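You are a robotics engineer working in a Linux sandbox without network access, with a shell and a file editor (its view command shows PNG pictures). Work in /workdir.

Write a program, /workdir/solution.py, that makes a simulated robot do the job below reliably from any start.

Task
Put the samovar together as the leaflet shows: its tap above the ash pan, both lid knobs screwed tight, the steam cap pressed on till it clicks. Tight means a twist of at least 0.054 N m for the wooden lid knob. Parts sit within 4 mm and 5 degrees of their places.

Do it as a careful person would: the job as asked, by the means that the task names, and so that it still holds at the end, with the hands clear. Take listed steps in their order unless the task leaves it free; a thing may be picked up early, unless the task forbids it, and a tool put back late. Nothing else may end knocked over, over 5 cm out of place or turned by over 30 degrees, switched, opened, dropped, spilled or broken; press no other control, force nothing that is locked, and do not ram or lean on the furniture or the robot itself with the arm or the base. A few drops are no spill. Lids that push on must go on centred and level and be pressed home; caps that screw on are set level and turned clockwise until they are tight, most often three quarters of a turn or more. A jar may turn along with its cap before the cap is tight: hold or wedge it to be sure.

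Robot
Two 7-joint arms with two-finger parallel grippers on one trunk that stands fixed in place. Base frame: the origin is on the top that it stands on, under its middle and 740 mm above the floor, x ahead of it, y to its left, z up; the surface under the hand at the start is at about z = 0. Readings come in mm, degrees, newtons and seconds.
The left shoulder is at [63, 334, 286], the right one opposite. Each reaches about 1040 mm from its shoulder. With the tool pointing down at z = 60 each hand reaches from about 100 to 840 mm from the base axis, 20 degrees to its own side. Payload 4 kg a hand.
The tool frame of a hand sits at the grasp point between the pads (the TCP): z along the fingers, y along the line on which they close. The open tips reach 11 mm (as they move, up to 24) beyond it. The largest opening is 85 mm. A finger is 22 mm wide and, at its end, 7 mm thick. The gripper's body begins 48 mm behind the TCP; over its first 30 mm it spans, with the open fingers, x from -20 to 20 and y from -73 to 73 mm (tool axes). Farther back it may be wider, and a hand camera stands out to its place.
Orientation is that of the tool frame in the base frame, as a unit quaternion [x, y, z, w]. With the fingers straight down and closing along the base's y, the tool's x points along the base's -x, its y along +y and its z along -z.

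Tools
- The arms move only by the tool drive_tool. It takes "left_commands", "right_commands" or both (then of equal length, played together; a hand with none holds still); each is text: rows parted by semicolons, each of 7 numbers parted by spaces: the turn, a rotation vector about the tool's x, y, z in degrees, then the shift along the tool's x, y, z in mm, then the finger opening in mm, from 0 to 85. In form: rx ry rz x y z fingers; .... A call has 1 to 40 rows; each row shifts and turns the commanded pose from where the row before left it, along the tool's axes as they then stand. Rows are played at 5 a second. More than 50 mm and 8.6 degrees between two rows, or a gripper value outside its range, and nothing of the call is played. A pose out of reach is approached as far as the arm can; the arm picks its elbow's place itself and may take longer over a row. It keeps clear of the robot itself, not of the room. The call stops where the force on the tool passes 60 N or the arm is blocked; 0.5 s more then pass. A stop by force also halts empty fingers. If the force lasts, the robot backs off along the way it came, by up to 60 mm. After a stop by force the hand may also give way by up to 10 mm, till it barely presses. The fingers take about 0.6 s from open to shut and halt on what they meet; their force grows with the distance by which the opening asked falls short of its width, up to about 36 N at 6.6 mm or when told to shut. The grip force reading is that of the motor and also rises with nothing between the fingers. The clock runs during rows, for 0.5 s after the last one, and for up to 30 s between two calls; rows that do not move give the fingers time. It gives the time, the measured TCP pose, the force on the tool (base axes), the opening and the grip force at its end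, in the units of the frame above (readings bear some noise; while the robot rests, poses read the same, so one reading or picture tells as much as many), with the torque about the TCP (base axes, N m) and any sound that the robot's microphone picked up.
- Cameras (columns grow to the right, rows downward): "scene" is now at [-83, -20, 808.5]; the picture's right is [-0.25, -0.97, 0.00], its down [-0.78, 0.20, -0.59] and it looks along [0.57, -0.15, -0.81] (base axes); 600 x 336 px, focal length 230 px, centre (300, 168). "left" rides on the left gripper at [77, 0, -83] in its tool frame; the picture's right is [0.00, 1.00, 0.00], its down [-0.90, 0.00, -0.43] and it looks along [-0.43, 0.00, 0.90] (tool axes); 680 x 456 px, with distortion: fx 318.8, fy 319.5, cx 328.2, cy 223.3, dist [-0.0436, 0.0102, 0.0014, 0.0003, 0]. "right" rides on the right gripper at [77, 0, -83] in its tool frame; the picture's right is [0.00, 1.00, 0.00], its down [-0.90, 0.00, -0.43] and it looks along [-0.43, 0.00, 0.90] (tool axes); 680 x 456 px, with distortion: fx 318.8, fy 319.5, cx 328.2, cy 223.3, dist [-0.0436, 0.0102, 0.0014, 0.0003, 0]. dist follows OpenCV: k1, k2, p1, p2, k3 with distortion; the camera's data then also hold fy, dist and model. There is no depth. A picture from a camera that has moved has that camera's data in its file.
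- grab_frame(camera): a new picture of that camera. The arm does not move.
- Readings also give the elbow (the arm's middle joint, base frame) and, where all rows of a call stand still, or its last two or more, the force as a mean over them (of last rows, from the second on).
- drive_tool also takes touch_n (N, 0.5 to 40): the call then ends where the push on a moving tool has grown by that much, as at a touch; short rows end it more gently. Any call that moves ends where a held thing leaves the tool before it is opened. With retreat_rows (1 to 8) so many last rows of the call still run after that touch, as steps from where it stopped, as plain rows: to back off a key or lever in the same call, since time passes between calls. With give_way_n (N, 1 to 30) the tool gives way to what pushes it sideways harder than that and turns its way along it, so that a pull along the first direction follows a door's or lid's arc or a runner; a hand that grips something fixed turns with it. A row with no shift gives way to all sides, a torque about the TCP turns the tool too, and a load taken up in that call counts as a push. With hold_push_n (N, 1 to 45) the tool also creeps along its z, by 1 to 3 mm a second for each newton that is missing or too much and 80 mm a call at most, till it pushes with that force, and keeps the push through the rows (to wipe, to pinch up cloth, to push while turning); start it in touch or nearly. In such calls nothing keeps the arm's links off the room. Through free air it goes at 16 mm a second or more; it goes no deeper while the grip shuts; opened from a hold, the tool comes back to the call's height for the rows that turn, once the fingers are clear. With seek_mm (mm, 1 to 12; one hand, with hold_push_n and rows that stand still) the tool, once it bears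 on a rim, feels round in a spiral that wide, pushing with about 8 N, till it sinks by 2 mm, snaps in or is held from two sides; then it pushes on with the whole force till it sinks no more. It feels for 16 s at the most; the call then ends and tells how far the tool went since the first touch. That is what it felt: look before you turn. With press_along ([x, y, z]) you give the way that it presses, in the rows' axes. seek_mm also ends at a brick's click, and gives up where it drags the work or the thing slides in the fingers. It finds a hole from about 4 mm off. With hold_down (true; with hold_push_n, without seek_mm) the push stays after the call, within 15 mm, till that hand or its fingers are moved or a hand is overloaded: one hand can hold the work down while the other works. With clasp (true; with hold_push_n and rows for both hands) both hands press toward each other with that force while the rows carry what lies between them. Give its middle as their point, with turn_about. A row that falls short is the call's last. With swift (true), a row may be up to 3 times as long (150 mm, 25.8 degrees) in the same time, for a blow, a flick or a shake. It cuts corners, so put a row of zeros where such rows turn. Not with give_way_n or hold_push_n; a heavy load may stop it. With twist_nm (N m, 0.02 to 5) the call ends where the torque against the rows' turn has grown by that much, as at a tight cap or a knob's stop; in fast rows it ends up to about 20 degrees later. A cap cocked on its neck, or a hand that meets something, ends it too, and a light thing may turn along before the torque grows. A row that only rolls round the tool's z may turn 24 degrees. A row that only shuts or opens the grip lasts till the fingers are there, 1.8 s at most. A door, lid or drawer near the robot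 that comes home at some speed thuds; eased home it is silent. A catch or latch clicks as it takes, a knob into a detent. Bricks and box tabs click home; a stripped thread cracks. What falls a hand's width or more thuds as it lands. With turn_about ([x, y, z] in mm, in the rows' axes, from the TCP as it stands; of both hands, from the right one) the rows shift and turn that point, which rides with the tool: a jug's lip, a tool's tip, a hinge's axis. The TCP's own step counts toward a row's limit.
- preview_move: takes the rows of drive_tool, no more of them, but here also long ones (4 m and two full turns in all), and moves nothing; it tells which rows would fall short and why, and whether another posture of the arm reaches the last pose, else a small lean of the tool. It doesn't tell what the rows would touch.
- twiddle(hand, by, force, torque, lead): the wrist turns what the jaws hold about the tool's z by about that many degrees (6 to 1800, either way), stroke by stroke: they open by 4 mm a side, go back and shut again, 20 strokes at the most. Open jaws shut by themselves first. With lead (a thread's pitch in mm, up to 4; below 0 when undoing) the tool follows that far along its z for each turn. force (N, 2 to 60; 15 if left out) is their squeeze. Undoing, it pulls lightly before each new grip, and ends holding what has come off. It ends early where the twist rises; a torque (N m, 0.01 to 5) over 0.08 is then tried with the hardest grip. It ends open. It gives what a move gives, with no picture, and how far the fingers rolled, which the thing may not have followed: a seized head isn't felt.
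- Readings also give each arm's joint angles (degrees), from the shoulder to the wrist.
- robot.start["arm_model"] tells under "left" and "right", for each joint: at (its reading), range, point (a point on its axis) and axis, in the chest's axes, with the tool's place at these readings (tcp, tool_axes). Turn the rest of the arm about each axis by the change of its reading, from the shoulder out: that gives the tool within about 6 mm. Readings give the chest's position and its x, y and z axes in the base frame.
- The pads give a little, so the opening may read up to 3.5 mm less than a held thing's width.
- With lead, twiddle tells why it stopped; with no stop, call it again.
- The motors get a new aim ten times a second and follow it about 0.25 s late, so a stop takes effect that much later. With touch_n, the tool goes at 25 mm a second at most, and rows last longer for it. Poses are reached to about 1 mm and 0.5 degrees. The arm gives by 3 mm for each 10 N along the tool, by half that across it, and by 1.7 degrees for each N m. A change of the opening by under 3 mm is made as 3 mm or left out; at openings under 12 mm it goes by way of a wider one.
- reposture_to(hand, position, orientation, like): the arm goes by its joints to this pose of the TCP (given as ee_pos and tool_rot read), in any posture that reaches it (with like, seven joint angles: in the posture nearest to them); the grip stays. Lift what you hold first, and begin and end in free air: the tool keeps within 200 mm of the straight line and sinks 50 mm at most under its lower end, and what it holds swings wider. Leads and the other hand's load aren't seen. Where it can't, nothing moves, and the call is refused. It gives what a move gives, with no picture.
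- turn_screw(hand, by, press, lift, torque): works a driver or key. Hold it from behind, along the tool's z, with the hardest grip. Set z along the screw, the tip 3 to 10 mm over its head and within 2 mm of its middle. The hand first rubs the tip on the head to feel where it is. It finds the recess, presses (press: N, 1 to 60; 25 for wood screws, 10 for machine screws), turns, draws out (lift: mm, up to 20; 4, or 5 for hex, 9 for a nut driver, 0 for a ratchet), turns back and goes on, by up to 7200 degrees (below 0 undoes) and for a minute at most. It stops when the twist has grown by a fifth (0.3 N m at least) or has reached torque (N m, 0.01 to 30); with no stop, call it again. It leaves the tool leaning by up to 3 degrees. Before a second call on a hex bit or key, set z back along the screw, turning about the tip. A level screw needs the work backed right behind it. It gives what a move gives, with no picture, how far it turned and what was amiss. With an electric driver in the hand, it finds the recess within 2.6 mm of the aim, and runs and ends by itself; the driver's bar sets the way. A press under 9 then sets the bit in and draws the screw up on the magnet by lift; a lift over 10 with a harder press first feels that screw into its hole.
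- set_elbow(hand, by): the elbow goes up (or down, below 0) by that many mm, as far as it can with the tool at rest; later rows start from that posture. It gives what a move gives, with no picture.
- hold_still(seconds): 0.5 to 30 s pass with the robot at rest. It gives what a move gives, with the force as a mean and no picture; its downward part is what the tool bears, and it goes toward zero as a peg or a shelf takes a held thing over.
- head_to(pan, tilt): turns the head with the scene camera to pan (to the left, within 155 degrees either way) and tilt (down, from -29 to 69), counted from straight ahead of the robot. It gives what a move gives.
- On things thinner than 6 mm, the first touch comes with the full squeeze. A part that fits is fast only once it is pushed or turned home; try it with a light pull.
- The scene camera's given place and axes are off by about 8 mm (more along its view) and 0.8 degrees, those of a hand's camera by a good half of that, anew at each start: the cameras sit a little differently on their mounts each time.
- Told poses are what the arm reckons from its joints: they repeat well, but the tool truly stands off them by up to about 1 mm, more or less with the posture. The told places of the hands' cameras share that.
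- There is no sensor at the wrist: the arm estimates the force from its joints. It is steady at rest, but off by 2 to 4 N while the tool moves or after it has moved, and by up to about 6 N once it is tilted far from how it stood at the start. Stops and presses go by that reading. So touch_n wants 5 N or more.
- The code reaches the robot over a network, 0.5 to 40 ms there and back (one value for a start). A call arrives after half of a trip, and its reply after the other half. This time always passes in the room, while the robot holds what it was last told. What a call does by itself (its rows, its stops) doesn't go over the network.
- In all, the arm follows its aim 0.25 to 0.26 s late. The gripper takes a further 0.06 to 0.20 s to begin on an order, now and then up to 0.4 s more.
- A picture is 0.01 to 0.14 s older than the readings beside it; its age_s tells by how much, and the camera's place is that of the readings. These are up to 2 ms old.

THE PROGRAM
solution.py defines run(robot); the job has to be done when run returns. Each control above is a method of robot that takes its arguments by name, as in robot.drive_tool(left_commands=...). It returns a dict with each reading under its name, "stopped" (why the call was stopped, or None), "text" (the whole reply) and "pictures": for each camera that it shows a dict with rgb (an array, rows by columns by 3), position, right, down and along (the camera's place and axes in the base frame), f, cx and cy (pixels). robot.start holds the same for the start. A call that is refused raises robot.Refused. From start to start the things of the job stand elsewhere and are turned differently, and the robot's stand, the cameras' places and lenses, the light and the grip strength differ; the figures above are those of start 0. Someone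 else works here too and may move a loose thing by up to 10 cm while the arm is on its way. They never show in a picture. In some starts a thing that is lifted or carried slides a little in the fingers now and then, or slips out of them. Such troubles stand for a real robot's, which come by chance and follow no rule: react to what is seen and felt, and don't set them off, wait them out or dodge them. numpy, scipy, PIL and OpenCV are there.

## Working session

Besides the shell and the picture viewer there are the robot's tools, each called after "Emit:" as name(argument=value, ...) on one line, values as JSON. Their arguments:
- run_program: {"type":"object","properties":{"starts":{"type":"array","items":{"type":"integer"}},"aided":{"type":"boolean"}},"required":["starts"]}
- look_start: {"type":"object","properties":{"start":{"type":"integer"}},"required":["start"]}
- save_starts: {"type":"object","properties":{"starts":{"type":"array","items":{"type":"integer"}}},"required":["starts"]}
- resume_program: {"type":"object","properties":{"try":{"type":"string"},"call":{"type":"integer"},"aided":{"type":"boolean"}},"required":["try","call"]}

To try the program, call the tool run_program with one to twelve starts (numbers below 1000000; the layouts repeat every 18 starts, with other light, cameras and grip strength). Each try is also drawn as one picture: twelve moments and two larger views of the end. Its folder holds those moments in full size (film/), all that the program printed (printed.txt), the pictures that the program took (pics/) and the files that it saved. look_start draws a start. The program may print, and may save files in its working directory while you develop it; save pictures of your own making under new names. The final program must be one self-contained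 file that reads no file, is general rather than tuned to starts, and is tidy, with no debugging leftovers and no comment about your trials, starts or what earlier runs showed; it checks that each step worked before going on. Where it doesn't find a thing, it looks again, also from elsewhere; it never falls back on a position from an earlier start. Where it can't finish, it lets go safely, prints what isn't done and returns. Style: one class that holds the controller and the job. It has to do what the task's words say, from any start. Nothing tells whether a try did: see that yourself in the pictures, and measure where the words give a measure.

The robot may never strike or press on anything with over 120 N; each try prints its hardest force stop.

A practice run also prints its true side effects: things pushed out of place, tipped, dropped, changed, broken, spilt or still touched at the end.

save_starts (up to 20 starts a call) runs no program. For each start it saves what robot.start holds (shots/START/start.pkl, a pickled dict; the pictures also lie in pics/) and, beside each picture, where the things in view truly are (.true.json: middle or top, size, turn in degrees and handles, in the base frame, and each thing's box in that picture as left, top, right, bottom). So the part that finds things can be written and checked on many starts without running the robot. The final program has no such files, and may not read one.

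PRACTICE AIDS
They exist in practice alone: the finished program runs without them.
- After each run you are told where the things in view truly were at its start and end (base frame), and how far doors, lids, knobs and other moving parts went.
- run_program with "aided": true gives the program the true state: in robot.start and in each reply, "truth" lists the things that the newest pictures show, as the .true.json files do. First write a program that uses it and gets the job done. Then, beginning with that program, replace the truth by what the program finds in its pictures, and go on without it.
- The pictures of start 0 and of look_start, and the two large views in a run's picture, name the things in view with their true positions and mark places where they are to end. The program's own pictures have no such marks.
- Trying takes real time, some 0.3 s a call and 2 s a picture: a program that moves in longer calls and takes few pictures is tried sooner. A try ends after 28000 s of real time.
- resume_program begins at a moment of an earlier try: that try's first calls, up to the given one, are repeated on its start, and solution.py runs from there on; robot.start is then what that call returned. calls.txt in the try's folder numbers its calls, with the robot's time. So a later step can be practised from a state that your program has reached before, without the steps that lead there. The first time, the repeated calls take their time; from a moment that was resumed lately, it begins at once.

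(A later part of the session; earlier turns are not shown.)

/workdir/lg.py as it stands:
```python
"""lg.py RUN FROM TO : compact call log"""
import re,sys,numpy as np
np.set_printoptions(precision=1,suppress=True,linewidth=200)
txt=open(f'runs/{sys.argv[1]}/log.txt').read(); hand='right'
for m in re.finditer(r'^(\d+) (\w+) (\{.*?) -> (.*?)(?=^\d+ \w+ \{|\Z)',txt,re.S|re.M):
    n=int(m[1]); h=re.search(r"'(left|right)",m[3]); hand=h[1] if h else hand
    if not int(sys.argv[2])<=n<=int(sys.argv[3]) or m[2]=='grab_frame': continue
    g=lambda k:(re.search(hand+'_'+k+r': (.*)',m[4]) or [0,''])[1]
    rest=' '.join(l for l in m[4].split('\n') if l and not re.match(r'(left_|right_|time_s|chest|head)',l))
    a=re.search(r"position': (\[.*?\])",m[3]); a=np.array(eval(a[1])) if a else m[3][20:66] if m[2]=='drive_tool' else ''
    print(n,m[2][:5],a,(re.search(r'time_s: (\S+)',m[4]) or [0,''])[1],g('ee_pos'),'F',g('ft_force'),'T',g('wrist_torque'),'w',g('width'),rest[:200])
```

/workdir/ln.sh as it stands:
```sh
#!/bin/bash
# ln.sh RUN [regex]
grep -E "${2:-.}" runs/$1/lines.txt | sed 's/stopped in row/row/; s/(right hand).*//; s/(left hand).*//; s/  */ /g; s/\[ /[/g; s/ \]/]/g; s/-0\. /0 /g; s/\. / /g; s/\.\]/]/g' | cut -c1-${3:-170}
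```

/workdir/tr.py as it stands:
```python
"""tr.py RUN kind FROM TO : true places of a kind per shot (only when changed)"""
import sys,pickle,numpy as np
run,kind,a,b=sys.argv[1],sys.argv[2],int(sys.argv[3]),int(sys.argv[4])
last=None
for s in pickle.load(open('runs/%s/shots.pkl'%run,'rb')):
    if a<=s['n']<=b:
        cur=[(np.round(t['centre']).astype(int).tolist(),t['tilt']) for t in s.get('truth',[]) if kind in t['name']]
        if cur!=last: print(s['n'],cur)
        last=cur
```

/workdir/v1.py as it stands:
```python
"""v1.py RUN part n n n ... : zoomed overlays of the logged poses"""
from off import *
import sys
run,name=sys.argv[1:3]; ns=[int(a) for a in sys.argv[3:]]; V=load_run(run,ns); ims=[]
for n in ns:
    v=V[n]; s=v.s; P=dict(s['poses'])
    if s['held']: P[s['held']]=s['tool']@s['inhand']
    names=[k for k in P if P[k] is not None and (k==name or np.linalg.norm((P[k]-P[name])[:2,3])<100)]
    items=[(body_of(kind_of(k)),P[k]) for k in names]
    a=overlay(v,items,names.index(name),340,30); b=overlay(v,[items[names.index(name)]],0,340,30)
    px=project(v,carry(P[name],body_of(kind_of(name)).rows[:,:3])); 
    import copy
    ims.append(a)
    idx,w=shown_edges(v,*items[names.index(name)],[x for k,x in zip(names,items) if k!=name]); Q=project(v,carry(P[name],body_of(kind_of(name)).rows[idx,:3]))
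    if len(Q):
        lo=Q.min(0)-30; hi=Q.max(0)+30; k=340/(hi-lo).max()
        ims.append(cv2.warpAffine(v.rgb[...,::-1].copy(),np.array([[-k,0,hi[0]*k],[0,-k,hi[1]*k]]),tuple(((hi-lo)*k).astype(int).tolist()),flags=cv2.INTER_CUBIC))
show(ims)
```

```bash
cd /workdir; ./ln.sh 030_start234 | awk '/FORCED SLIP teapot lid/{f=1} f{print; if(++n>12) exit}' | cut -c1-150; echo;  ./ln.sh 030_start236 | awk '/^434 /{f=1} f{print; if(++n>14) exit}' | cut -c1-150; echo; ./ln.sh 030_start231 | awk '/FORCED SLIP lid/{f=1} f{print; if(++n>9) exit}' | cut -c1-150
```

```text
648 FORCED SLIP teapot lid [545.2 -4.7 276.2]
650 SETBACK teapot lid it slipped out of the fingers (forced)
659 search 4 t1285 missing [] [('teapot lid', [386.0, -71.0, 24.0])]
667 examine teapot lid was 135 now 135 0.69/183 tilt 135 floor 0.0 cerr [0.4 0.4 -0.7] t135/135
667 PLAN teapot lid t1301 left gc 10.98013153629108 turn 0 spin 30 cost 31.1
674 reach_for teapot lid 0.57/112 [-1.2 0.4 -0] y-1.4 t135.0 cerr [-0.9 0.5 -0.7] t135/135
676 SETBACK teapot lid the fingers met something
678 end t1330 wall {'drive_tool': 850, 'reposture_to': 296, 'grab_frame': 140, 'twiddle': 1238} cpu 83 MB 443

434 examine crown was 66 now 66 0.25/455 tilt 66 floor 7.3 lost cerr [9.1 -6 0.1] t67/66
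443 search 4 t729 missing [] [('crown', [437.0, -415.0, 30.0])]
450 examine crown was 66 now 66 0.70/468 tilt 67 floor 6.4 cerr [0.4 0.3 -0.5] t67/67
450 PLAN crown t744 right gc 2.10173745476568 turn 0 spin 330 cost 13.0
453 reach_for crown 0.72/326 [0.3 -0.7 0.2] y0.1 t67.0 cerr [0.7 -0.4 -0.4] t67/67
457 grip w74.5 F 36.2 0.70 [0.6 -0.1 0.2] cerr [0.3 -0.5 -0.6] t67/67
462 load crown 0.74/0.70/285 w74.5 [0.1 0.2 0.1] [-0.3 -1 0] err [-0.1 -0.9 0.7] t0 lag [0.5 0.3 0.3]
468 down crown tilt 0 err [0.4 -0.6 0] t0
468 PLAN crown t775 right gc 0.0 turn 240 spin 240 cost 10.0
471 reach_for crown 0.65/332 [-0.2 0.3 -0.2] y0.2 t0.0 err [0.2 -0.3 -0.2] t0
476 SETBACK crown the grip is not as it should be
478 PLAN crown t788 right gc 0.0 turn 330 spin 210 cost 10.0
481 reach_for crown 0.68/330 [0.5 -0.6 0] y0.0 t0.0 err [0.8 -0.9 -0.2] t0
486 SETBACK crown the grip is not as it should be
488 PLAN crown t800 right gc 0.0 turn 330 spin 180 cost 9.9

271 FORCED SLIP lid [543.5 -37 168.4]
273 SETBACK lid it slipped out of the fingers (forced)
283 search 4 t444 missing ['lid'] []
292 search 8 t458 missing ['lid'] []
301 search 12 t474 missing ['lid'] []
310 search 16 t491 missing ['lid'] []
319 search 16 t507 missing ['lid'] []
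328 search 16 t524 missing ['lid'] []
341 search 16 t549 missing ['lid'] []
350 search 16 t566 missing ['lid'] []
```

```bash
cd /workdir; python lg.py 030_start236 472 476 | cut -c1-170; python v1.py 030_start236 crown 471 475; cp pics/a.png pics/b.png; python v1.py 030_start234 'teapot lid' 674; python lg.py 030_start234 675 676 | cut -c1-170; python - <<'E'
import cv2,numpy as np
a=cv2.imread('pics/a.png');b=cv2.imread('pics/b.png')
w=max(a.shape[1],b.shape[1]);f=lambda x:np.pad(x,((0,0),(0,w-x.shape[1]),(0,0)))
cv2.imwrite('pics/a.png',np.vstack([f(b),f(a)]))
E
```

```text
472 drive -0.000 0.000 -0.058 0.128 0.005 5.068 85.000;- 780.3 [425.8, -436.2, 78.0] F [1.7, -0.8, 1.9] T [0.16, 0.22, -0.08] w 83.2 right joints allow a turn about the t
473 drive -0.000 -0.000 0.000 -0.000 -0.000 4.949 85.000 782.3 [426.1, -436.4, 48.9] F [2.3, -1.0, 0.3] T [0.0, 0.34, 0.11] w 83.2 right joints allow a turn about the too
474 drive 0.000 0.000 0.000 0.000 0.000 0.000 0.000'} 783.7 [426.1, -436.6, 49.2] F [2.4, -1.1, 0.3] T [0.04, 0.33, 0.12] w 73.9 right joints allow a turn about the tool'
476 drive 0.000 0.000 0.000 0.000 0.000 0.000 85.000'} 784.7 [426.1, -436.6, 49.2] F [2.4, -0.9, 0.1] T [0.02, 0.32, 0.12] w 85.1 right joints allow a turn about the tool
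675 drive .145 -0.167 0.419 1.274 -0.051 4.838 64.000;0. 1322.5 [393.6, -56.9, 65.5] F [3.1, -2.4, -1.7] T [0.11, 0.27, -0.33] w 64.4 left joints allow a turn about the t
676 drive 0.000 -0.000 -0.000 1.588 -0.000 4.459 64.000; 1324.6 [393.3, -67.7, 39.9] F [2.3, -1.5, 0.2] T [0.18, 0.25, -0.23] w 64.4 left joints allow a turn about the to
```

View /workdir/pics/a.png

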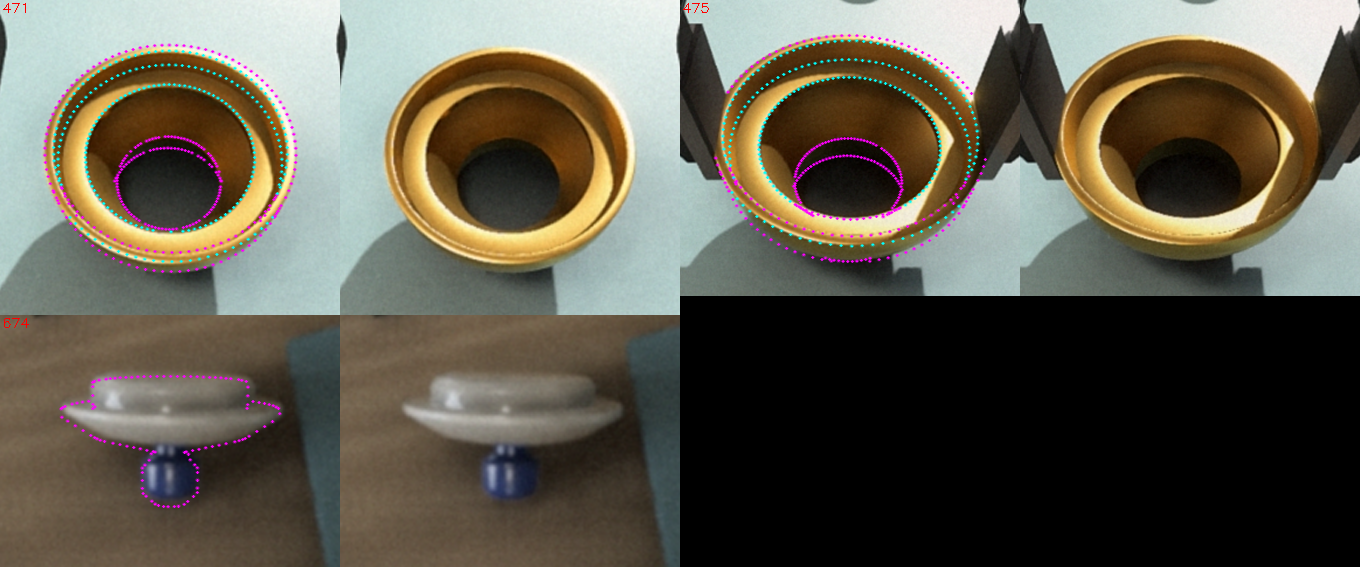

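```bash
cd /workdir; python - <<'E'
import glob,re,collections,numpy as np
W=collections.defaultdict(list); bad=collections.Counter()
for f in sorted(glob.glob('runs/02[4-9]*/lines.txt')+glob.glob('runs/030*/lines.txt')):
    name=None
    for l in open(f):
        m=re.match(r'\d+ PLAN (.*?) t\d+ \w+ gc (\S+)',l)
        if m: name=m.group(1) if float(m.group(2))*4%1==0 else None
        m=re.match(r'\d+  grip w(\S+) F (\S+) (\S+)',l)
        if m and name: W[name].append((float(m.group(1)),float(m.group(3))))
        m=re.match(r'\d+ SETBACK (.*)',l)
        if m and 'forced' not in l: bad[re.sub(r'^(left |right )','',m.group(1))]+=1
for k,v in W.items():
    v=np.array(v); print(k,len(v),np.percentile(v[:,0],[0,5,50,95,100]).round(1),'score min %.2f'%v[:,1].min())
for k,n in bad.most_common(45): print(n,k)
E
```

```text
ash pan 73 [15.5 15.5 16.  16.1 60. ] score min 0.43
grate 74 [13.5 13.9 14.  14.1 14.1] score min 0.27
boiler 73 [3.8 3.8 4.  4.1 8.8] score min 0.46
tap plug 72 [27.5 27.5 27.7 28.1 28.1] score min 0.38
flue pipe 65 [41.1 41.2 41.6 42.1 42.1] score min 0.48
lid 89 [49.7 49.9 50.  50.1 50.2] score min 0.33
steam cap 48 [14.7 14.7 15.1 15.9 16. ] score min 0.57
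left knob 50 [19.1 19.1 19.6 20.9 20.9] score min 0.40
right knob 49 [19.2 19.2 19.6 20.7 20.9] score min 0.47
crown 42 [74.3 75.6 76.8 76.8 77. ] score min 0.58
teapot 44 [7.9 7.9 8.  8.2 8.2] score min 0.54
strainer 43 [52.5 53.2 54.  54.1 54.1] score min 0.38
teapot lid 38 [13.4 13.5 14.  14.1 14.1] score min 0.60
foot 13 [6.3 6.3 6.5 6.5 6.5] score min 0.52
41 alignment the grip is not as it should be
11 ash pan it had to be moved aside first
11 lid there is no clear way
11 crown the grip is not as it should be
11 boiler the fingers met something
11 steam cap the grip is not as it should be
9 flue pipe it slipped out of the fingers
8 grate it slipped out of the fingers
8 knob it is not where it was
7 grate it stands a little differently than was thought
3 lid it slipped out of the fingers
3 crown it is not where it was
3 ash pan it does not go in
3 teapot it is not where it was
2 steam cap it is not on its seat
2 strainer it is not where it was
2 strainer it slipped out of the fingers
2 ash pan it slipped out of the fingers
2 ash pan the samovar has been moved
2 grate it is not where it was
2 tap plug it slipped out of the fingers
2 tap plug it is not where it was
2 steam cap it is not where it was
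1 boiler it is not on its seat
1 strainer it stands a little differently than was thought
1 teapot lid it does not go in
1 teapot lid it stands a little differently than was thought
1 ash pan it does not sit right
1 alignment the samovar has been moved
1 knob there is no clear way
1 tap plug it stands a little differently than was thought
1 boiler the load met something
1 tap plug nothing bears it
1 knob it slipped out of the fingers
1 knob it has turned in the fingers
1 teapot it has turned in the fingers
1 alignment it is not where it was
1 boiler it has turned in the fingers
1 knob nothing bears it
1 ash pan it is not where it was
1 teapot lid the fingers met something
1 knob the grip is not as it should be
1 flue pipe it stands a little differently than was thought
```

```bash
cd /workdir; grep -l 'alignment the grip' runs/0*/lines.txt; python tr.py 030_start231 'boiler lid' 265 300; cat t39.py; cat src/c_wsearch.py
```

```text
runs/024_start150/lines.txt
runs/024_start154/lines.txt
runs/024_start155/lines.txt
runs/024_start156/lines.txt
runs/024_start158/lines.txt
267 [([448, 12, 19], 0)]
277 [([537, -46, 44], 29)]
"""t39.py RUN part FROM TO: all candidates of the search"""
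from t33 import *
run,name=sys.argv[1:3]; a,b=map(int,sys.argv[3:5]); shots=pickle.load(open(f'runs/{run}/shots.pkl','rb')); ns=[s['n'] for s in shots if a<=s['n']<=b]
V=list(load_run(run,ns).values())
for v in V: v.free=free_pixels(v)
j=job_of(V[-1].s); p=j.parts[name]; G=SamovarAssembler.search.__globals__; _s=G['settle']; out=[]
def st(views,kind,rest,spot,others):
    f=_s(views,kind,rest,spot,others); out.append((f.score*min(f.seen,50),rest.tilt,spot[:3,3].round(),round(yaw_of(spot)),f)); return f
G['settle']=st; j.search([p],V)
print('lost',p.lost,[(u['centre'],u['tilt']) for s in shots if a<=s['n']<=b for u in s['truth'] if TRUE.get(u['name'])==p.kind][-1:])
out.sort(key=lambda o:-o[0])
for o in out[:6]: print(o[1:4],'%.2f/%d'%(o[4].score,o[4].seen))
f=out[0][4]; show([overlay(v,[(p.body,f.pose)],0,300,20) for v in V[:4]])


# ---------------------------------------------------------------- searching the table

LEAFLET_HEIGHT = 280
YAWS = {'foot': range(0, 90, 5), 'ash pan': range(0, 360, 10), 'boiler': range(0, 360, 8), 'teapot': range(0, 360, 8),
        'tap plug': range(0, 180, 20)}


@lru_cache(maxsize=None)
def outline_of(kind, rest):
    """Samples of the level edges that a part shows from above, as rows of point and tangent."""
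    body, pose = body_of(kind), resting(kind, rest)
    above = make_view(dict(rgb=np.zeros((400, 400, 3), np.uint8), right=(1, 0, 0), down=(0, -1, 0), along=(0, 0, -1),
                           position=(0, 0, 900), f=900, cx=200, cy=200))
    index, weight = shown_edges(above, body, pose)
    rows = placed(body.rows[np.sort(index[weight == 1])], None, pose).rows
    rows = rows[np.abs(rows[:, 5]) < 0.5, :6]
    return rows[np.unique(np.linspace(0, len(rows) - 1, 70).astype(int))]


def free_pixels(view):
    """A mask of the pixels that the robot's hand leaves free."""
    mask = np.full(view.size[::-1], FIXED_POINT, np.uint8)
    for body, pose in view.screens:
        points = carry(pose, body.skin[::3])
        for pixel in project(view, points[carry(inverse(view.pose), points)[:, 2] > 25]):
            cv2.circle(mask, (int(pixel[0]), int(pixel[1])), 13, 0, -1)
    return mask


def area_under(views):
    """The lowest and highest corner of the part of the table that the views look down on."""
    eyes = np.array([view.pose[:2, 3] for view in views])
    return np.array([eyes.min(0) - 330, eyes.max(0) + 330])


def level_edges(views, area, height):
    """A level plane in 2 mm cells: how well (in per cent) the views show an edge there in each of 8 directions."""
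    count = ((area[1] - area[0]) // 2).astype(int)
    sums = np.zeros((3, *count[::-1]), np.float32)
    for view in views:
        below = view.pose[:2, 3] - area[0]
        low, high = (np.clip((below + side * 330) // 2, 0, count).astype(int) for side in (-1, 1))
        if (high - low).min() < 3:
            continue
        lines = [area[0, i] + 2.0 * np.arange(low[i], high[i]) for i in (0, 1)]
        grid = np.stack(np.meshgrid(*lines, [height]), -1)[:, :, 0].astype(np.float32)
        pixels = project(view, grid)
        nearness = np.maximum(1 - ((grid[..., :2] - area[0] - below) ** 2).sum(-1) / 330 ** 2, 0)
        weight = sample(view.free, pixels) * in_picture(view, pixels) * nearness
        lab = sample(view.lab, pixels)
        dx, dy = cv2.Sobel(lab, -1, 1, 0, scale=1 / 8), cv2.Sobel(lab, -1, 0, 1, scale=1 / 8)
        xx, xy, yy = (np.einsum('ijk,ijk->ij', a, b) for a, b in ((dx, dx), (dx, dy), (dy, dy)))
        sums[:, low[1]:high[1], low[0]:high[0]] += [(yy - xx) * weight / (xx + yy + 30),
                                                    -2 * xy * weight / (xx + yy + 30), weight]
    even, odd = sums[:2] / (sums[2] + 0.6)
    return [(100 * np.maximum(np.cos(angle) * even + np.sin(angle) * odd, -0.3)).astype(np.int8)
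            for angle in np.arange(8, dtype=np.float32) * np.pi / 4]


def outline_map(level, kind, floor, rest=STANDS):
    """For each cell, how well the kind's outline matches the levels when it rests there, and at which yaw."""
    outline = outline_of(kind, rest)
    edges = [level(height) for height in np.round((outline[:, 2] + floor) / 4) * 4]
    depth, width = edges[0][0].shape
    best, best_yaw = np.zeros((2, depth, width), np.int16)
    rim = int(np.linalg.norm(outline[:, :2], axis=1).max() / 2) + 1
    for yaw in YAWS.get(kind, [0]) if rest == STANDS else range(0, 360, int(np.clip(100 / rim, 3, 10))):
        rows = carry(upright((0, 0, 0), yaw), outline.reshape(-1, 2, 3))
        places = np.round(rows[:, 0, :2] / 2).astype(int) + rim
        ways = np.round(np.arctan2(rows[:, 1, 1], rows[:, 1, 0]) * 8 / np.pi).astype(int) % 8
        match = np.zeros((depth, width), np.int16)
        for (x, y), way, edge in zip(places, ways, edges):
            match[rim:-rim, rim:-rim] += edge[way][y:y + depth - 2 * rim, x:x + width - 2 * rim]
        best_yaw[match > best] = yaw
        best = np.maximum(best, match)
    return best / np.float32(100 * len(edges)), best_yaw


def peaks(score, yaw, area, floor, count):
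    """Upright poses at the highest peaks of a map."""
    score = score.copy()
    for _ in range(count):
        row, column = np.unravel_index(score.argmax(), score.shape)
        yield upright((*(area[0] + 2 * np.array([column, row])), floor), yaw[row, column]), score[row, column]
        cv2.circle(score, (int(column), int(row)), 9, -1, -1)


def settle(views, kind, rest, spot, others):
    """Fit a part to the views that rests near a spot and on its level."""
    lying = resting(kind, rest)
    for scales in ((3, 2, 1.5), (1.5, 1, 1)):
        found = fit([track(body_of(kind), spot @ lying, ON_ITS_LEVEL, spot)], views, others, scales)
        moved_to = found.pose @ inverse(lying)
        spot = upright((*moved_to[:2, 3], spot[2, 3]), yaw_of(moved_to))
        found.pose, lying = spot @ lying, inverse(spot) @ facing(views, kind, spot @ lying)
    return found


def is_plain(found):
    """Whether a fit is so good, over so many edges, that no other need be tried."""
    return found.score > 0.52 and found.seen > 600


def middle_of(part):
    """The spot on which a part rests."""
    return (part.pose @ inverse(resting(part.kind, rest_at(part.kind, part.pose))))[:2, 3]


def misses_at(part, pose):
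    """How often the part was vainly sought at a place."""
    return sum(np.linalg.norm(pose[:2, 3] - decoy) < 12 for decoy in part.decoys)


def rough_place(views, kind):
    """Where a large round part stands, from views whose camera may be off by a centimetre."""
    total, area, slack = 0, area_under(views), cv2.getStructuringElement(cv2.MORPH_ELLIPSE, (11, 11))
    for view in views:
        score, yaw = outline_map(lru_cache(maxsize=None)(partial(level_edges, [view], area)), kind, BOARD)
        total = total + cv2.GaussianBlur(cv2.dilate(score, slack), (0, 0), 2) ** 3
    return next(peaks(total, yaw, area, BOARD, 1))[0]


def feature_points(views):
    """Points in the room at which printed or patterned marks show in two views."""
    finder, found = cv2.SIFT_create(1200), []
    for view in views:
        marks, looks = finder.detectAndCompute(view.rgb, view.free)
        if len(marks) > 1:
            lens = np.array([[view.focal[0], 0, view.centre[0]], [0, view.focal[1], view.centre[1]], [0, 0, 1]])
            flat = cv2.undistortPoints(cv2.KeyPoint_convert(marks)[:, None], lens, view.dist)[:, 0]
            found.append((view.pose[:3, 3], unit(np.c_[flat, np.ones(len(flat))] @ view.pose[:3, :3].T), looks))
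    points = [np.zeros((0, 3))]
    for (eye, rays, looks), (other_eye, other_rays, other_looks) in combinations(found, 2):
        pairs = np.array([(a.queryIdx, a.trainIdx) for a, b in cv2.BFMatcher().knnMatch(looks, other_looks, 2)
                          if a.distance < 0.75 * b.distance], int).reshape(-1, 2)
        first, second = rays[pairs[:, 0]], other_rays[pairs[:, 1]]
        normal = np.cross(first, second)
        reach = (np.cross(other_eye - eye, second) * normal).sum(1) / np.maximum((normal ** 2).sum(1), 1e-9)
        sound = (np.abs(unit(normal) @ (other_eye - eye)) < 1.5) & (np.linalg.norm(normal, axis=1) > 0.08)
        points.append((eye + reach[:, None] * first)[sound & (reach > 120)])
    return np.vstack(points)


def leaflet_face(views):
    """Points all over the standing leaflet's face: the steep plane that bears the most marks."""
    points = feature_points(views)
    points = thinned(points[(points[:, 2] > 25) & (points[:, 2] < LEAFLET_HEIGHT)], 6)
    if len(points) < 30:
        return np.zeros((0, 3))
    a, b, c = points[np.random.default_rng(0).integers(len(points), size=(3, 400))]
    normals = unit(np.cross(b - a, c - a))
    near = np.abs(((points - a[:, None]) * normals[:, None]).sum(2)) < 4
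    steep = np.linalg.norm(normals[:, :2], axis=1) > 0.6
    points = points[near[(near.sum(1) * steep).argmax()]]
    middle = points.mean(0)
    normal = np.linalg.svd(points - middle, full_matrices=False)[2][2]
    across = unit(np.cross(UP, normal))
    slope = np.cross(normal, across)
    if len(points) < 30 or slope[2] < 0.6:
        return np.zeros((0, 3))
    left, right = np.percentile((points - middle) @ across, [2, 98])
    return np.array([middle + across * side + slope * (height - middle[2]) / slope[2]
                     for side in np.arange(left - 50, right + 60, 10) for height in range(0, LEAFLET_HEIGHT, 10)])
```

```bash
cd /workdir; cat src/c_vision.py; sed -n 60,176p src/b_models.py
```

```text
# ---------------------------------------------------------------- pictures

# How freely a pose is fitted, in mm along and degrees about x, y and z.
MOUNT_LEEWAY = np.array([4, 4, 5, 0.6, 0.6, 0.6])
STANDING = np.array([5, 5, 1, 0, 0, 5])
ON_ITS_LEVEL = np.array([5, 5, 0.3, 0, 0, 5])
ASKEW = np.array([4, 4, 3, 8, 8, 5])
SEATED = np.array([3, 3, 1, 1.5, 1.5, 4])
LOOSELY_SEATED = np.array([3, 3, 3, 4.5, 4.5, 4])
SLIDING = np.array([0.5, 0.3, 2, 1, 3, 0.7])
FINE = (2, 1.5, 1, 1, 0.8)
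FIXED_POINT = 128


def make_view(picture, mount=np.eye(4)):
    """A picture with its lens, its camera's pose and its smoothed colours, with more contrast in the dark."""
    told = np.eye(4)
    u, _, vt = np.linalg.svd(np.array([picture['right'], picture['down'], picture['along']]).T)
    told[:3, :3], told[:3, 3] = u @ vt, picture['position']
    rgb = np.ascontiguousarray(picture['rgb'])
    lab = cv2.cvtColor(cv2.GaussianBlur(rgb.astype(np.float32) / 255, (0, 0), 0.8), cv2.COLOR_RGB2Lab)
    dark = np.exp(-lab[..., :1] / 20)
    lab = np.dstack([lab[..., :1] + 30 * (1 - dark), lab[..., 1:] * (1.5 + 2.25 * dark)]) * FIXED_POINT
    return Record(rgb=rgb, lab=lab.astype(np.int16), told=told, pose=told @ mount, screens=[], free=None,
                  focal=np.array([picture['f'], picture.get('fy', picture['f'])]),
                  centre=np.array([picture['cx'], picture['cy']]), size=np.array(rgb.shape[1::-1]),
                  dist=np.array(picture.get('dist', np.zeros(5)), float))


def project(view, points):
    local = (points - view.pose[:3, 3]) @ view.pose[:3, :3]
    depth = np.maximum(local[..., 2], 1e-3)
    x, y = np.clip(local[..., 0] / depth, -2, 2), np.clip(local[..., 1] / depth, -2, 2)
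    k1, k2, p1, p2, _ = view.dist
    r2 = x * x + y * y
    grow = 1 + r2 * (k1 + k2 * r2)
    bent = [x * grow + 2 * p1 * x * y + p2 * (r2 + 2 * x * x), y * grow + 2 * p2 * x * y + p1 * (r2 + 2 * y * y)]
    return np.stack(bent, -1) * view.focal + view.centre


def in_picture(view, pixels, margin=4):
    return ((pixels > margin) & (pixels < view.size - 1 - margin)).all(-1)


def sample(image, pixels):
    grid = pixels.astype(np.float32).reshape(len(pixels), -1, 2)
    values = cv2.remap(image, grid, None, cv2.INTER_LINEAR, borderMode=cv2.BORDER_REPLICATE)
    return values.reshape(pixels.shape[:-1] + image.shape[2:]) / np.float32(FIXED_POINT)


def shown_edges(view, body, pose, others=()):
    """Indices and weights of the body's edge samples that the view shows, about 3 pixels apart."""
    rows, eye = body.rows, view.pose[:3, 3]
    sight = carry(inverse(pose), eye) - rows[:, :3]
    first, second = (sight * rows[:, 6:9]).sum(1) > 0, (sight * rows[:, 9:12]).sum(1) > 0
    weight = np.where(first != second, 1.0, rows[:, 12] * first) * ~body.seam
    index = np.flatnonzero(weight)
    pixels = project(view, carry(pose, rows[index, :3]))
    index = index[in_picture(view, pixels)]
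    clear = carry(pose, rows[index, :3] + 1.3 * unit(rows[index, 6:9] + rows[index, 9:12]))
    for other, place in [*view.screens, (body, pose), *others]:
        if len(index):
            keep = ~blocked(other, place, clear, eye)
            index, clear = index[keep], clear[keep]
    index = index[np.argsort(-weight[index], kind='stable')]
    cells = (project(view, carry(pose, rows[index, :3])) // 2.5).astype(int) @ [1, 1000]
    index = index[np.unique(cells, return_index=True)[1]]
    return index, weight[index]


def edge_pixels(view, rows, pose):
    """Edge samples as points in the room, as pixels, and as normals in the picture."""
    turn = np.swapaxes(pose[..., :3, :3], -1, -2)
    points = rows[:, :3] @ turn + pose[..., None, :3, 3]
    pixels = project(view, points)
    tangent = unit(project(view, points + 0.1 * rows[:, 3:6] @ turn) - pixels)
    return points, pixels, tangent[..., ::-1] * [1, -1]


def edge_strength(view, pixels, normals):
    """How strongly the picture changes across, rather than along, the given edges."""
    across, along = (np.linalg.norm(sample(view.lab, pixels + way) - sample(view.lab, pixels - way), axis=-1) / 2
                     for way in (normals, normals[..., ::-1] * [1, -1]))
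    return np.maximum(across - along, 0)


def match_edges(view, pixels, normals, scale):
    """For each edge sample, the offset along its normal to the likeliest edge in the picture, and its worth."""
    offsets = np.arange(-np.ceil(2.5 * scale + 1), np.ceil(2.5 * scale + 1) + 0.1, 0.5)
    strength = edge_strength(view, pixels[:, None] + offsets[:, None] * normals[:, None], normals[:, None])
    left, middle, right = strength[:, :-2], strength[:, 1:-1], strength[:, 2:]
    worth = middle ** 2 / (middle ** 2 + 9) * ((middle >= left) & (middle > right))
    best = (worth * middle ** 0.3 * np.exp(-0.5 * (offsets[1:-1] / (1.3 * scale)) ** 2)).argmax(1)
    at = np.arange(len(best)), best
    fine = 0.25 * (left[at] - right[at]) / np.minimum(left[at] - 2 * middle[at] + right[at], -1e-6)
    return offsets[1:-1][best] + np.clip(fine, -0.25, 0.25), worth[at]


def sweep_edges(view, pixels, normals, weight, reach):
    """Like match_edges, but for the one shift of all samples together that puts most of them on edges."""
    line = np.linspace(-reach, reach, 25)
    shifts, stride = np.stack(np.meshgrid(line, line), -1).reshape(-1, 2), len(pixels) // 120 + 1
    strength = edge_strength(view, pixels[::stride] + shifts[:, None], normals[::stride])
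    scores = strength / (strength + 5) @ weight[::stride] / weight[::stride].sum()
    return normals @ shifts[scores.argmax()], np.full(len(pixels), scores.max() - np.median(scores))


def pixel_slopes(view, points, normals):
    """How far each point's pixel moves along its normal for a millimetre along each base axis."""
    pixels = project(view, points)
    return np.stack([((project(view, points + step) - pixels) * normals).sum(1) for step in np.eye(3) * 0.1], 1) * 10


def track(body, pose, leeway, pivot=None):
    """A body whose pose may be fitted; the leeway is in mm and degrees along and about the pivot's axes."""
    return Record(body=body, first=pose, pose=pose, leeway=np.maximum(leeway, 1e-3), change=np.zeros(6),
                  pivot=frame(pose[:3, 3]) if pivot is None else pivot, score=0.0, seen=0.0)


def fit(tracks, views, others=(), scales=(4, 3, 2, 1.5, 1, 1, 0.8), mount=None):
    """Move the tracks, and the camera's mount if one is given, until their edges lie on those in the views."""
    count = 6 * len(tracks) + 6
    stiffness = np.concatenate([t.leeway for t in tracks] + [MOUNT_LEEWAY if mount else np.full(6, 1e-3)]) ** -2.0
    shown = {}
    for turn, scale in enumerate(scales):
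        change = np.concatenate([t.change for t in tracks] + [mount.change if mount else np.zeros(6)])
        normal, pull = np.diag(stiffness), -stiffness * change
        for number, thing in enumerate(tracks):
            slots = np.r_[6 * number:6 * number + 6, count - 6:count]
            around = [*others, *[(t.body, t.pose) for t in tracks if t is not thing]]
            found = thing.seen = 0.0
            for place, view in enumerate(views):
                if turn % 3 == 0:
                    shown[number, place] = shown_edges(view, thing.body, thing.pose, around)
                index, weight = shown[number, place]
                if len(index) < 8:
                    continue
                points, pixels, normals = edge_pixels(view, thing.body.rows[index], thing.pose)
                if scale > 3:
                    offsets, worth = sweep_edges(view, pixels, normals, weight, scale)
                else:
                    offsets, worth = match_edges(view, pixels, normals, scale)
                slopes = pixel_slopes(view, points, normals)
                rates = np.c_[rates_about(thing.pivot, points, slopes), -rates_about(view.pose, points, slopes)]
                found += (weight * worth * np.exp(-0.5 * (offsets / 1.2) ** 2)).sum()
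                thing.seen += weight.sum()
                doubt = 1 + (offsets / scale) ** 2 if scale <= 3 else 1 + 4 * np.mean(offsets ** 2) / scale ** 2
                weight = weight * worth / (doubt ** 2 * min(scale, 1.5) ** 2 * (2 + weight.sum() / 100))
                normal[np.ix_(slots, slots)] += rates.T @ (rates * weight[:, None])
                pull[slots] += rates.T @ (weight * offsets)
            thing.score = found / max(thing.seen, 8)
        change = (change + np.linalg.solve(normal, pull)).reshape(-1, 6)
        for thing, own in zip(tracks, change):
            thing.change = own
            thing.pose = thing.pivot @ frame(own[:3], own[3:]) @ inverse(thing.pivot) @ thing.first
        if mount:
            mount.change = change[-1]
            for view in views:
                view.pose = view.told @ frame(mount.change[:3], mount.change[3:])
    return tracks[0]


def rates_about(pivot, points, slopes):
    """How far the pixels move for a shift along, and a turn about, each of the pivot's axes."""
    turning = np.radians(np.cross(points - pivot[:3, 3], slopes))
    return np.c_[slopes @ pivot[:3, :3], turning @ pivot[:3, :3]]


def likeliest(views, body, pose, spans, others=(), pivot=None):
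    """The pose that puts most of the body's edges on edges in the views; spans give (reach, step) for each freedom."""
    lines = [step * np.arange(-(reach // step), reach // step + 1) for reach, step in
             (spans.get(freedom, (0, 1)) for freedom in ('x', 'y', 'z', 'roll', 'pitch', 'yaw'))]
    changes = np.stack(np.meshgrid(*lines), -1).reshape(-1, 6)
    moves, pivot = np.tile(np.eye(4), (len(changes), 1, 1)), frame(pose[:3, 3]) if pivot is None else pivot
    moves[:, :3, 3], moves[:, :3, :3] = changes[:, :3], Rotation.from_rotvec(changes[:, 3:], degrees=True).as_matrix()
    poses, total = pivot @ moves @ inverse(pivot) @ pose, -1e-6 * np.abs(changes).sum(1)
    for view in views:
        index, weight = shown_edges(view, body, pose, others)
        if len(index) >= 8:
            stride = len(index) // 150 + 1
            strength = edge_strength(view, *edge_pixels(view, body.rows[index[::stride]], poses)[1:])
            total += strength ** 2 / (strength ** 2 + 9) @ weight[::stride] * stride
    return poses[total.argmax()]


def facing(views, kind, pose):
    """The pose turned so that a round part's marks lie where the views show them."""
    return likeliest(views, marks_of(kind), pose, dict(yaw=(180, 1.5)), pivot=pose) if marks_of(kind) else pose


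def recess_contrast(view, foot):
    """How much darker the foot's front looks just within the jambs than on them; None if the view does not show it."""
    patches = carry(foot, np.stack(np.meshgrid([-0.7, 0, 0.7], [-42], [32, 35, 38, 41]), -1).reshape(-1, 3)
                    + np.array([-34.5, -27.8, 27.8, 34.5])[:, None, None] * [1, 0, 0])
    eye, pixels = view.pose[:3, 3], project(view, patches)
    if (unit(patches[2, 4] - eye) @ foot[:3, 1] < 0.35 or not in_picture(view, pixels).all()
            or any(blocked(*screen, patches[:, 4], eye).any() for screen in view.screens)):
        return None
    light = np.log(sample(view.rgb, pixels).mean((1, 2)) * FIXED_POINT + 12)
    return min(light[0] - light[1], light[3] - light[2])
def teapot_shapes():
    return [lathe([(0, 0), (32, 0), (32, 7), (38, 15), (42.5, 25), (44.3, 35), (43.5, 45), (40.2, 51), (36.2, 56),
                   (28, 62.5), (26.5, 65.6), (24.3, 65.6), (24.3, 62), (39, 45), (39, 22), (27, 5), (0, 5)],
                  crease=0.15),
            *rod((36, 0, 52, 4), (61, 0, 54.4, 4), (69, 0, 47.2, 4), (68.7, 0, 32.5, 4), (62.8, 0, 25.3, 4),
                 (40, 0, 21.2, 4)),
            *rod((-41, 0, 26, 7.5), (-56.5, 0, 29.9, 6), (-60.4, 0, 40, 5.2), (-63.5, 0, 51.2, 4.4),
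                 (-72.8, 0, 60.2, 3.8))]


def turned(*profile, crease=0.3):
    return lambda: [lathe(profile, crease=crease)]


SHAPES = {
    'foot': foot_shapes, 'ash pan': pan_shapes, 'grate': grate_shapes, 'boiler': boiler_shapes, 'tap plug': plug_shapes,
    'lid': lid_shapes, 'teapot': teapot_shapes,
    'flue pipe': turned((18.4, 0), (20.9, 0), (20.9, 13), (26, 13), (26, 17), (20.9, 17), (20.9, 149.8),
                        (18.4, 149.8)),
    'steam cap': turned((0, 0), (7.9, 0), (7.9, 13.2), (3.3, 17.3), (0, 17.3), crease=0),
    'knob': turned((0, 0), (7.2, 0), (10.4, 10), (10.4, 21.5), (6.8, 25.6), (0, 25.6), crease=0),
    'crown': turned((22, 0), (24.6, 0), (24.6, 14.4), (38.3, 31), (38.3, 40.7), (35.7, 40.7), (35.7, 33.7),
                    (27, 33.7), (18.5, 14), (22, 14)),
    'strainer': turned((0, 0), (18.5, 0), (21, 3.7), (22.8, 31.7), (26.9, 31.7), (26.9, 40.6), (20.8, 40.6),
                       (18, 3), (0, 3)),
    'teapot lid': turned((0, 0), (18.5, 0), (18.5, 6.3), (26, 6.3), (26, 7.6), (18.8, 12.4), (4.5, 16.5), (4.5, 18.5),
                         (6.7, 21), (6.7, 26.8), (3.8, 29.5), (0, 29.5), crease=0),
}

# How a part can come to rest when it falls over: its spin about its axis and the tilt of that axis.
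Rest = namedtuple('Rest', 'spin tilt')
STANDS = Rest(0, 0)
FALLEN = {'ash pan': [(-90, 90), (-3, 90), (183, 90), (-90, 177)], 'grate': [(0, 144)],
          'boiler': [(24, 66), (156, 66), (-33, 69), (-147, 69), (-51, 82), (-129, 82), (54, 112), (126, 112)],
          'tap plug': [(0, 78), (90, 100)], 'flue pipe': [(0, 92)], 'steam cap': [(0, 90), (0, 141)],
          'knob': [(0, 90), (0, 57), (0, 124)], 'crown': [(0, 66), (0, 180)], 'strainer': [(0, 78), (0, 180)],
          'teapot': [(spin, 68) for spin in (57, -57, 90, -90, 129, -129)], 'teapot lid': [(0, 135)]}
# Tilts from which a part, when let go, tips on to its base or its side by itself.
TIPPING = {'grate': (40, 60), 'teapot lid': (40, 60), 'crown': (85,)}


def finger_reach(opening):
    """How far the finger tips stand beyond the TCP."""
    return 24 - 57.2 + np.sqrt(57.2 ** 2 - (opening / 2 - 6) ** 2)


def finger_tips(opening):
    """The outer corners of the fingers' ends, in the tool frame."""
    return list(product((-11, 11), (-opening / 2 - 7, opening / 2 + 7), [finger_reach(opening)]))


def hand_shapes(opening):
    """The gripper with its camera, in the tool frame."""
    side_on = frame(turn=np.ones(3) * 120 / np.sqrt(3))
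    tip, pad = finger_reach(opening), opening / 2
    knuckle = (62 + 0.07 * opening, -68 - 0.28 * opening)

    def link(a, b, half_width):
        a, b = np.array(a), np.array(b)
        along = 7 * unit(b - a)
        across = along[::-1] * [-1, 1]
        corners = [a - along - across, b + along - across, b + along + across, a - along + across]
        return prism(corners, -half_width, half_width, side_on)

    shapes = [prism([(-43, -80), (43, -80), (22, -48), (-22, -48)], -20, 20, side_on),
              lathe([(0, -160), (43, -160), (43, -90), (25, -80), (0, -80)]),
              block((-56, -35), (-22, 22), (-128, -80)), block((40, 84), (-15, 15), (-128, -104)),
              prism([(-45, -30), (45, -30), (45, -3), (-45, -3)], -18, 18,
                    frame((77, 0, -83), (0, -25.5, 0)) @ side_on)]
    for side in (-1, 1):
        shapes += [block((-11, 11), (side * pad, side * (pad + 7)), (tip - 38, tip)),
                   block((-8.5, 8.5), (side * (pad + 7), side * (pad + 13.5)), (tip - 45, tip - 6)),
                   link((side * (pad + 9), tip - 46), (side * (pad + 26), tip - 52), 13.5),
                   link((side * 13, -84), (side * (pad + 9), tip - 47), 19),
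                   link((side * (pad + 26), tip - 52), (side * knuckle[0], knuckle[1]), 13.5)]
    return shapes


@lru_cache(maxsize=None)
def body_of(kind):
    return solid(SHAPES[kind]())


@lru_cache(maxsize=None)
def marks_of(kind):
    """What tells a round part's yaw: all of it but its turned main shape; None if it has no such marks."""
    return solid(SHAPES[kind]()[1:]) if kind in ('grate', 'boiler', 'lid', 'teapot') else None


@lru_cache(maxsize=None)
def resting(kind, rest):
    """The pose in which a part stands, or lies tipped towards +x, on z = 0 at the origin."""
    if rest == STANDS:
        return np.eye(4)
    pose = turned_by(frame(turn=(0, rest.tilt, 0)), rest.spin)
    points = carry(pose, body_of(kind).rows[:, :3])
    low, high = points.min(0), points.max(0)
    return moved(pose, -np.r_[(low + high)[:2] / 2, low[2]])


def rests_of(kind):
    return [STANDS, *[Rest(*angles) for angles in FALLEN.get(kind, [])]]


def rest_at(kind, pose):
    """The way of resting that a pose is nearest to."""
    return max(rests_of(kind), key=lambda rest: resting(kind, rest)[2, :3] @ pose[2, :3])


def floor_under(kind, pose):
    """The level of the table or board on which a part rests, or over which it is."""
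    return min(carry(pose, body_of(kind).rows[:, :3])[:, 2].min(), BOARD)


@lru_cache(maxsize=12)
def hand_body(opening):
    return solid(hand_shapes(opening))
```

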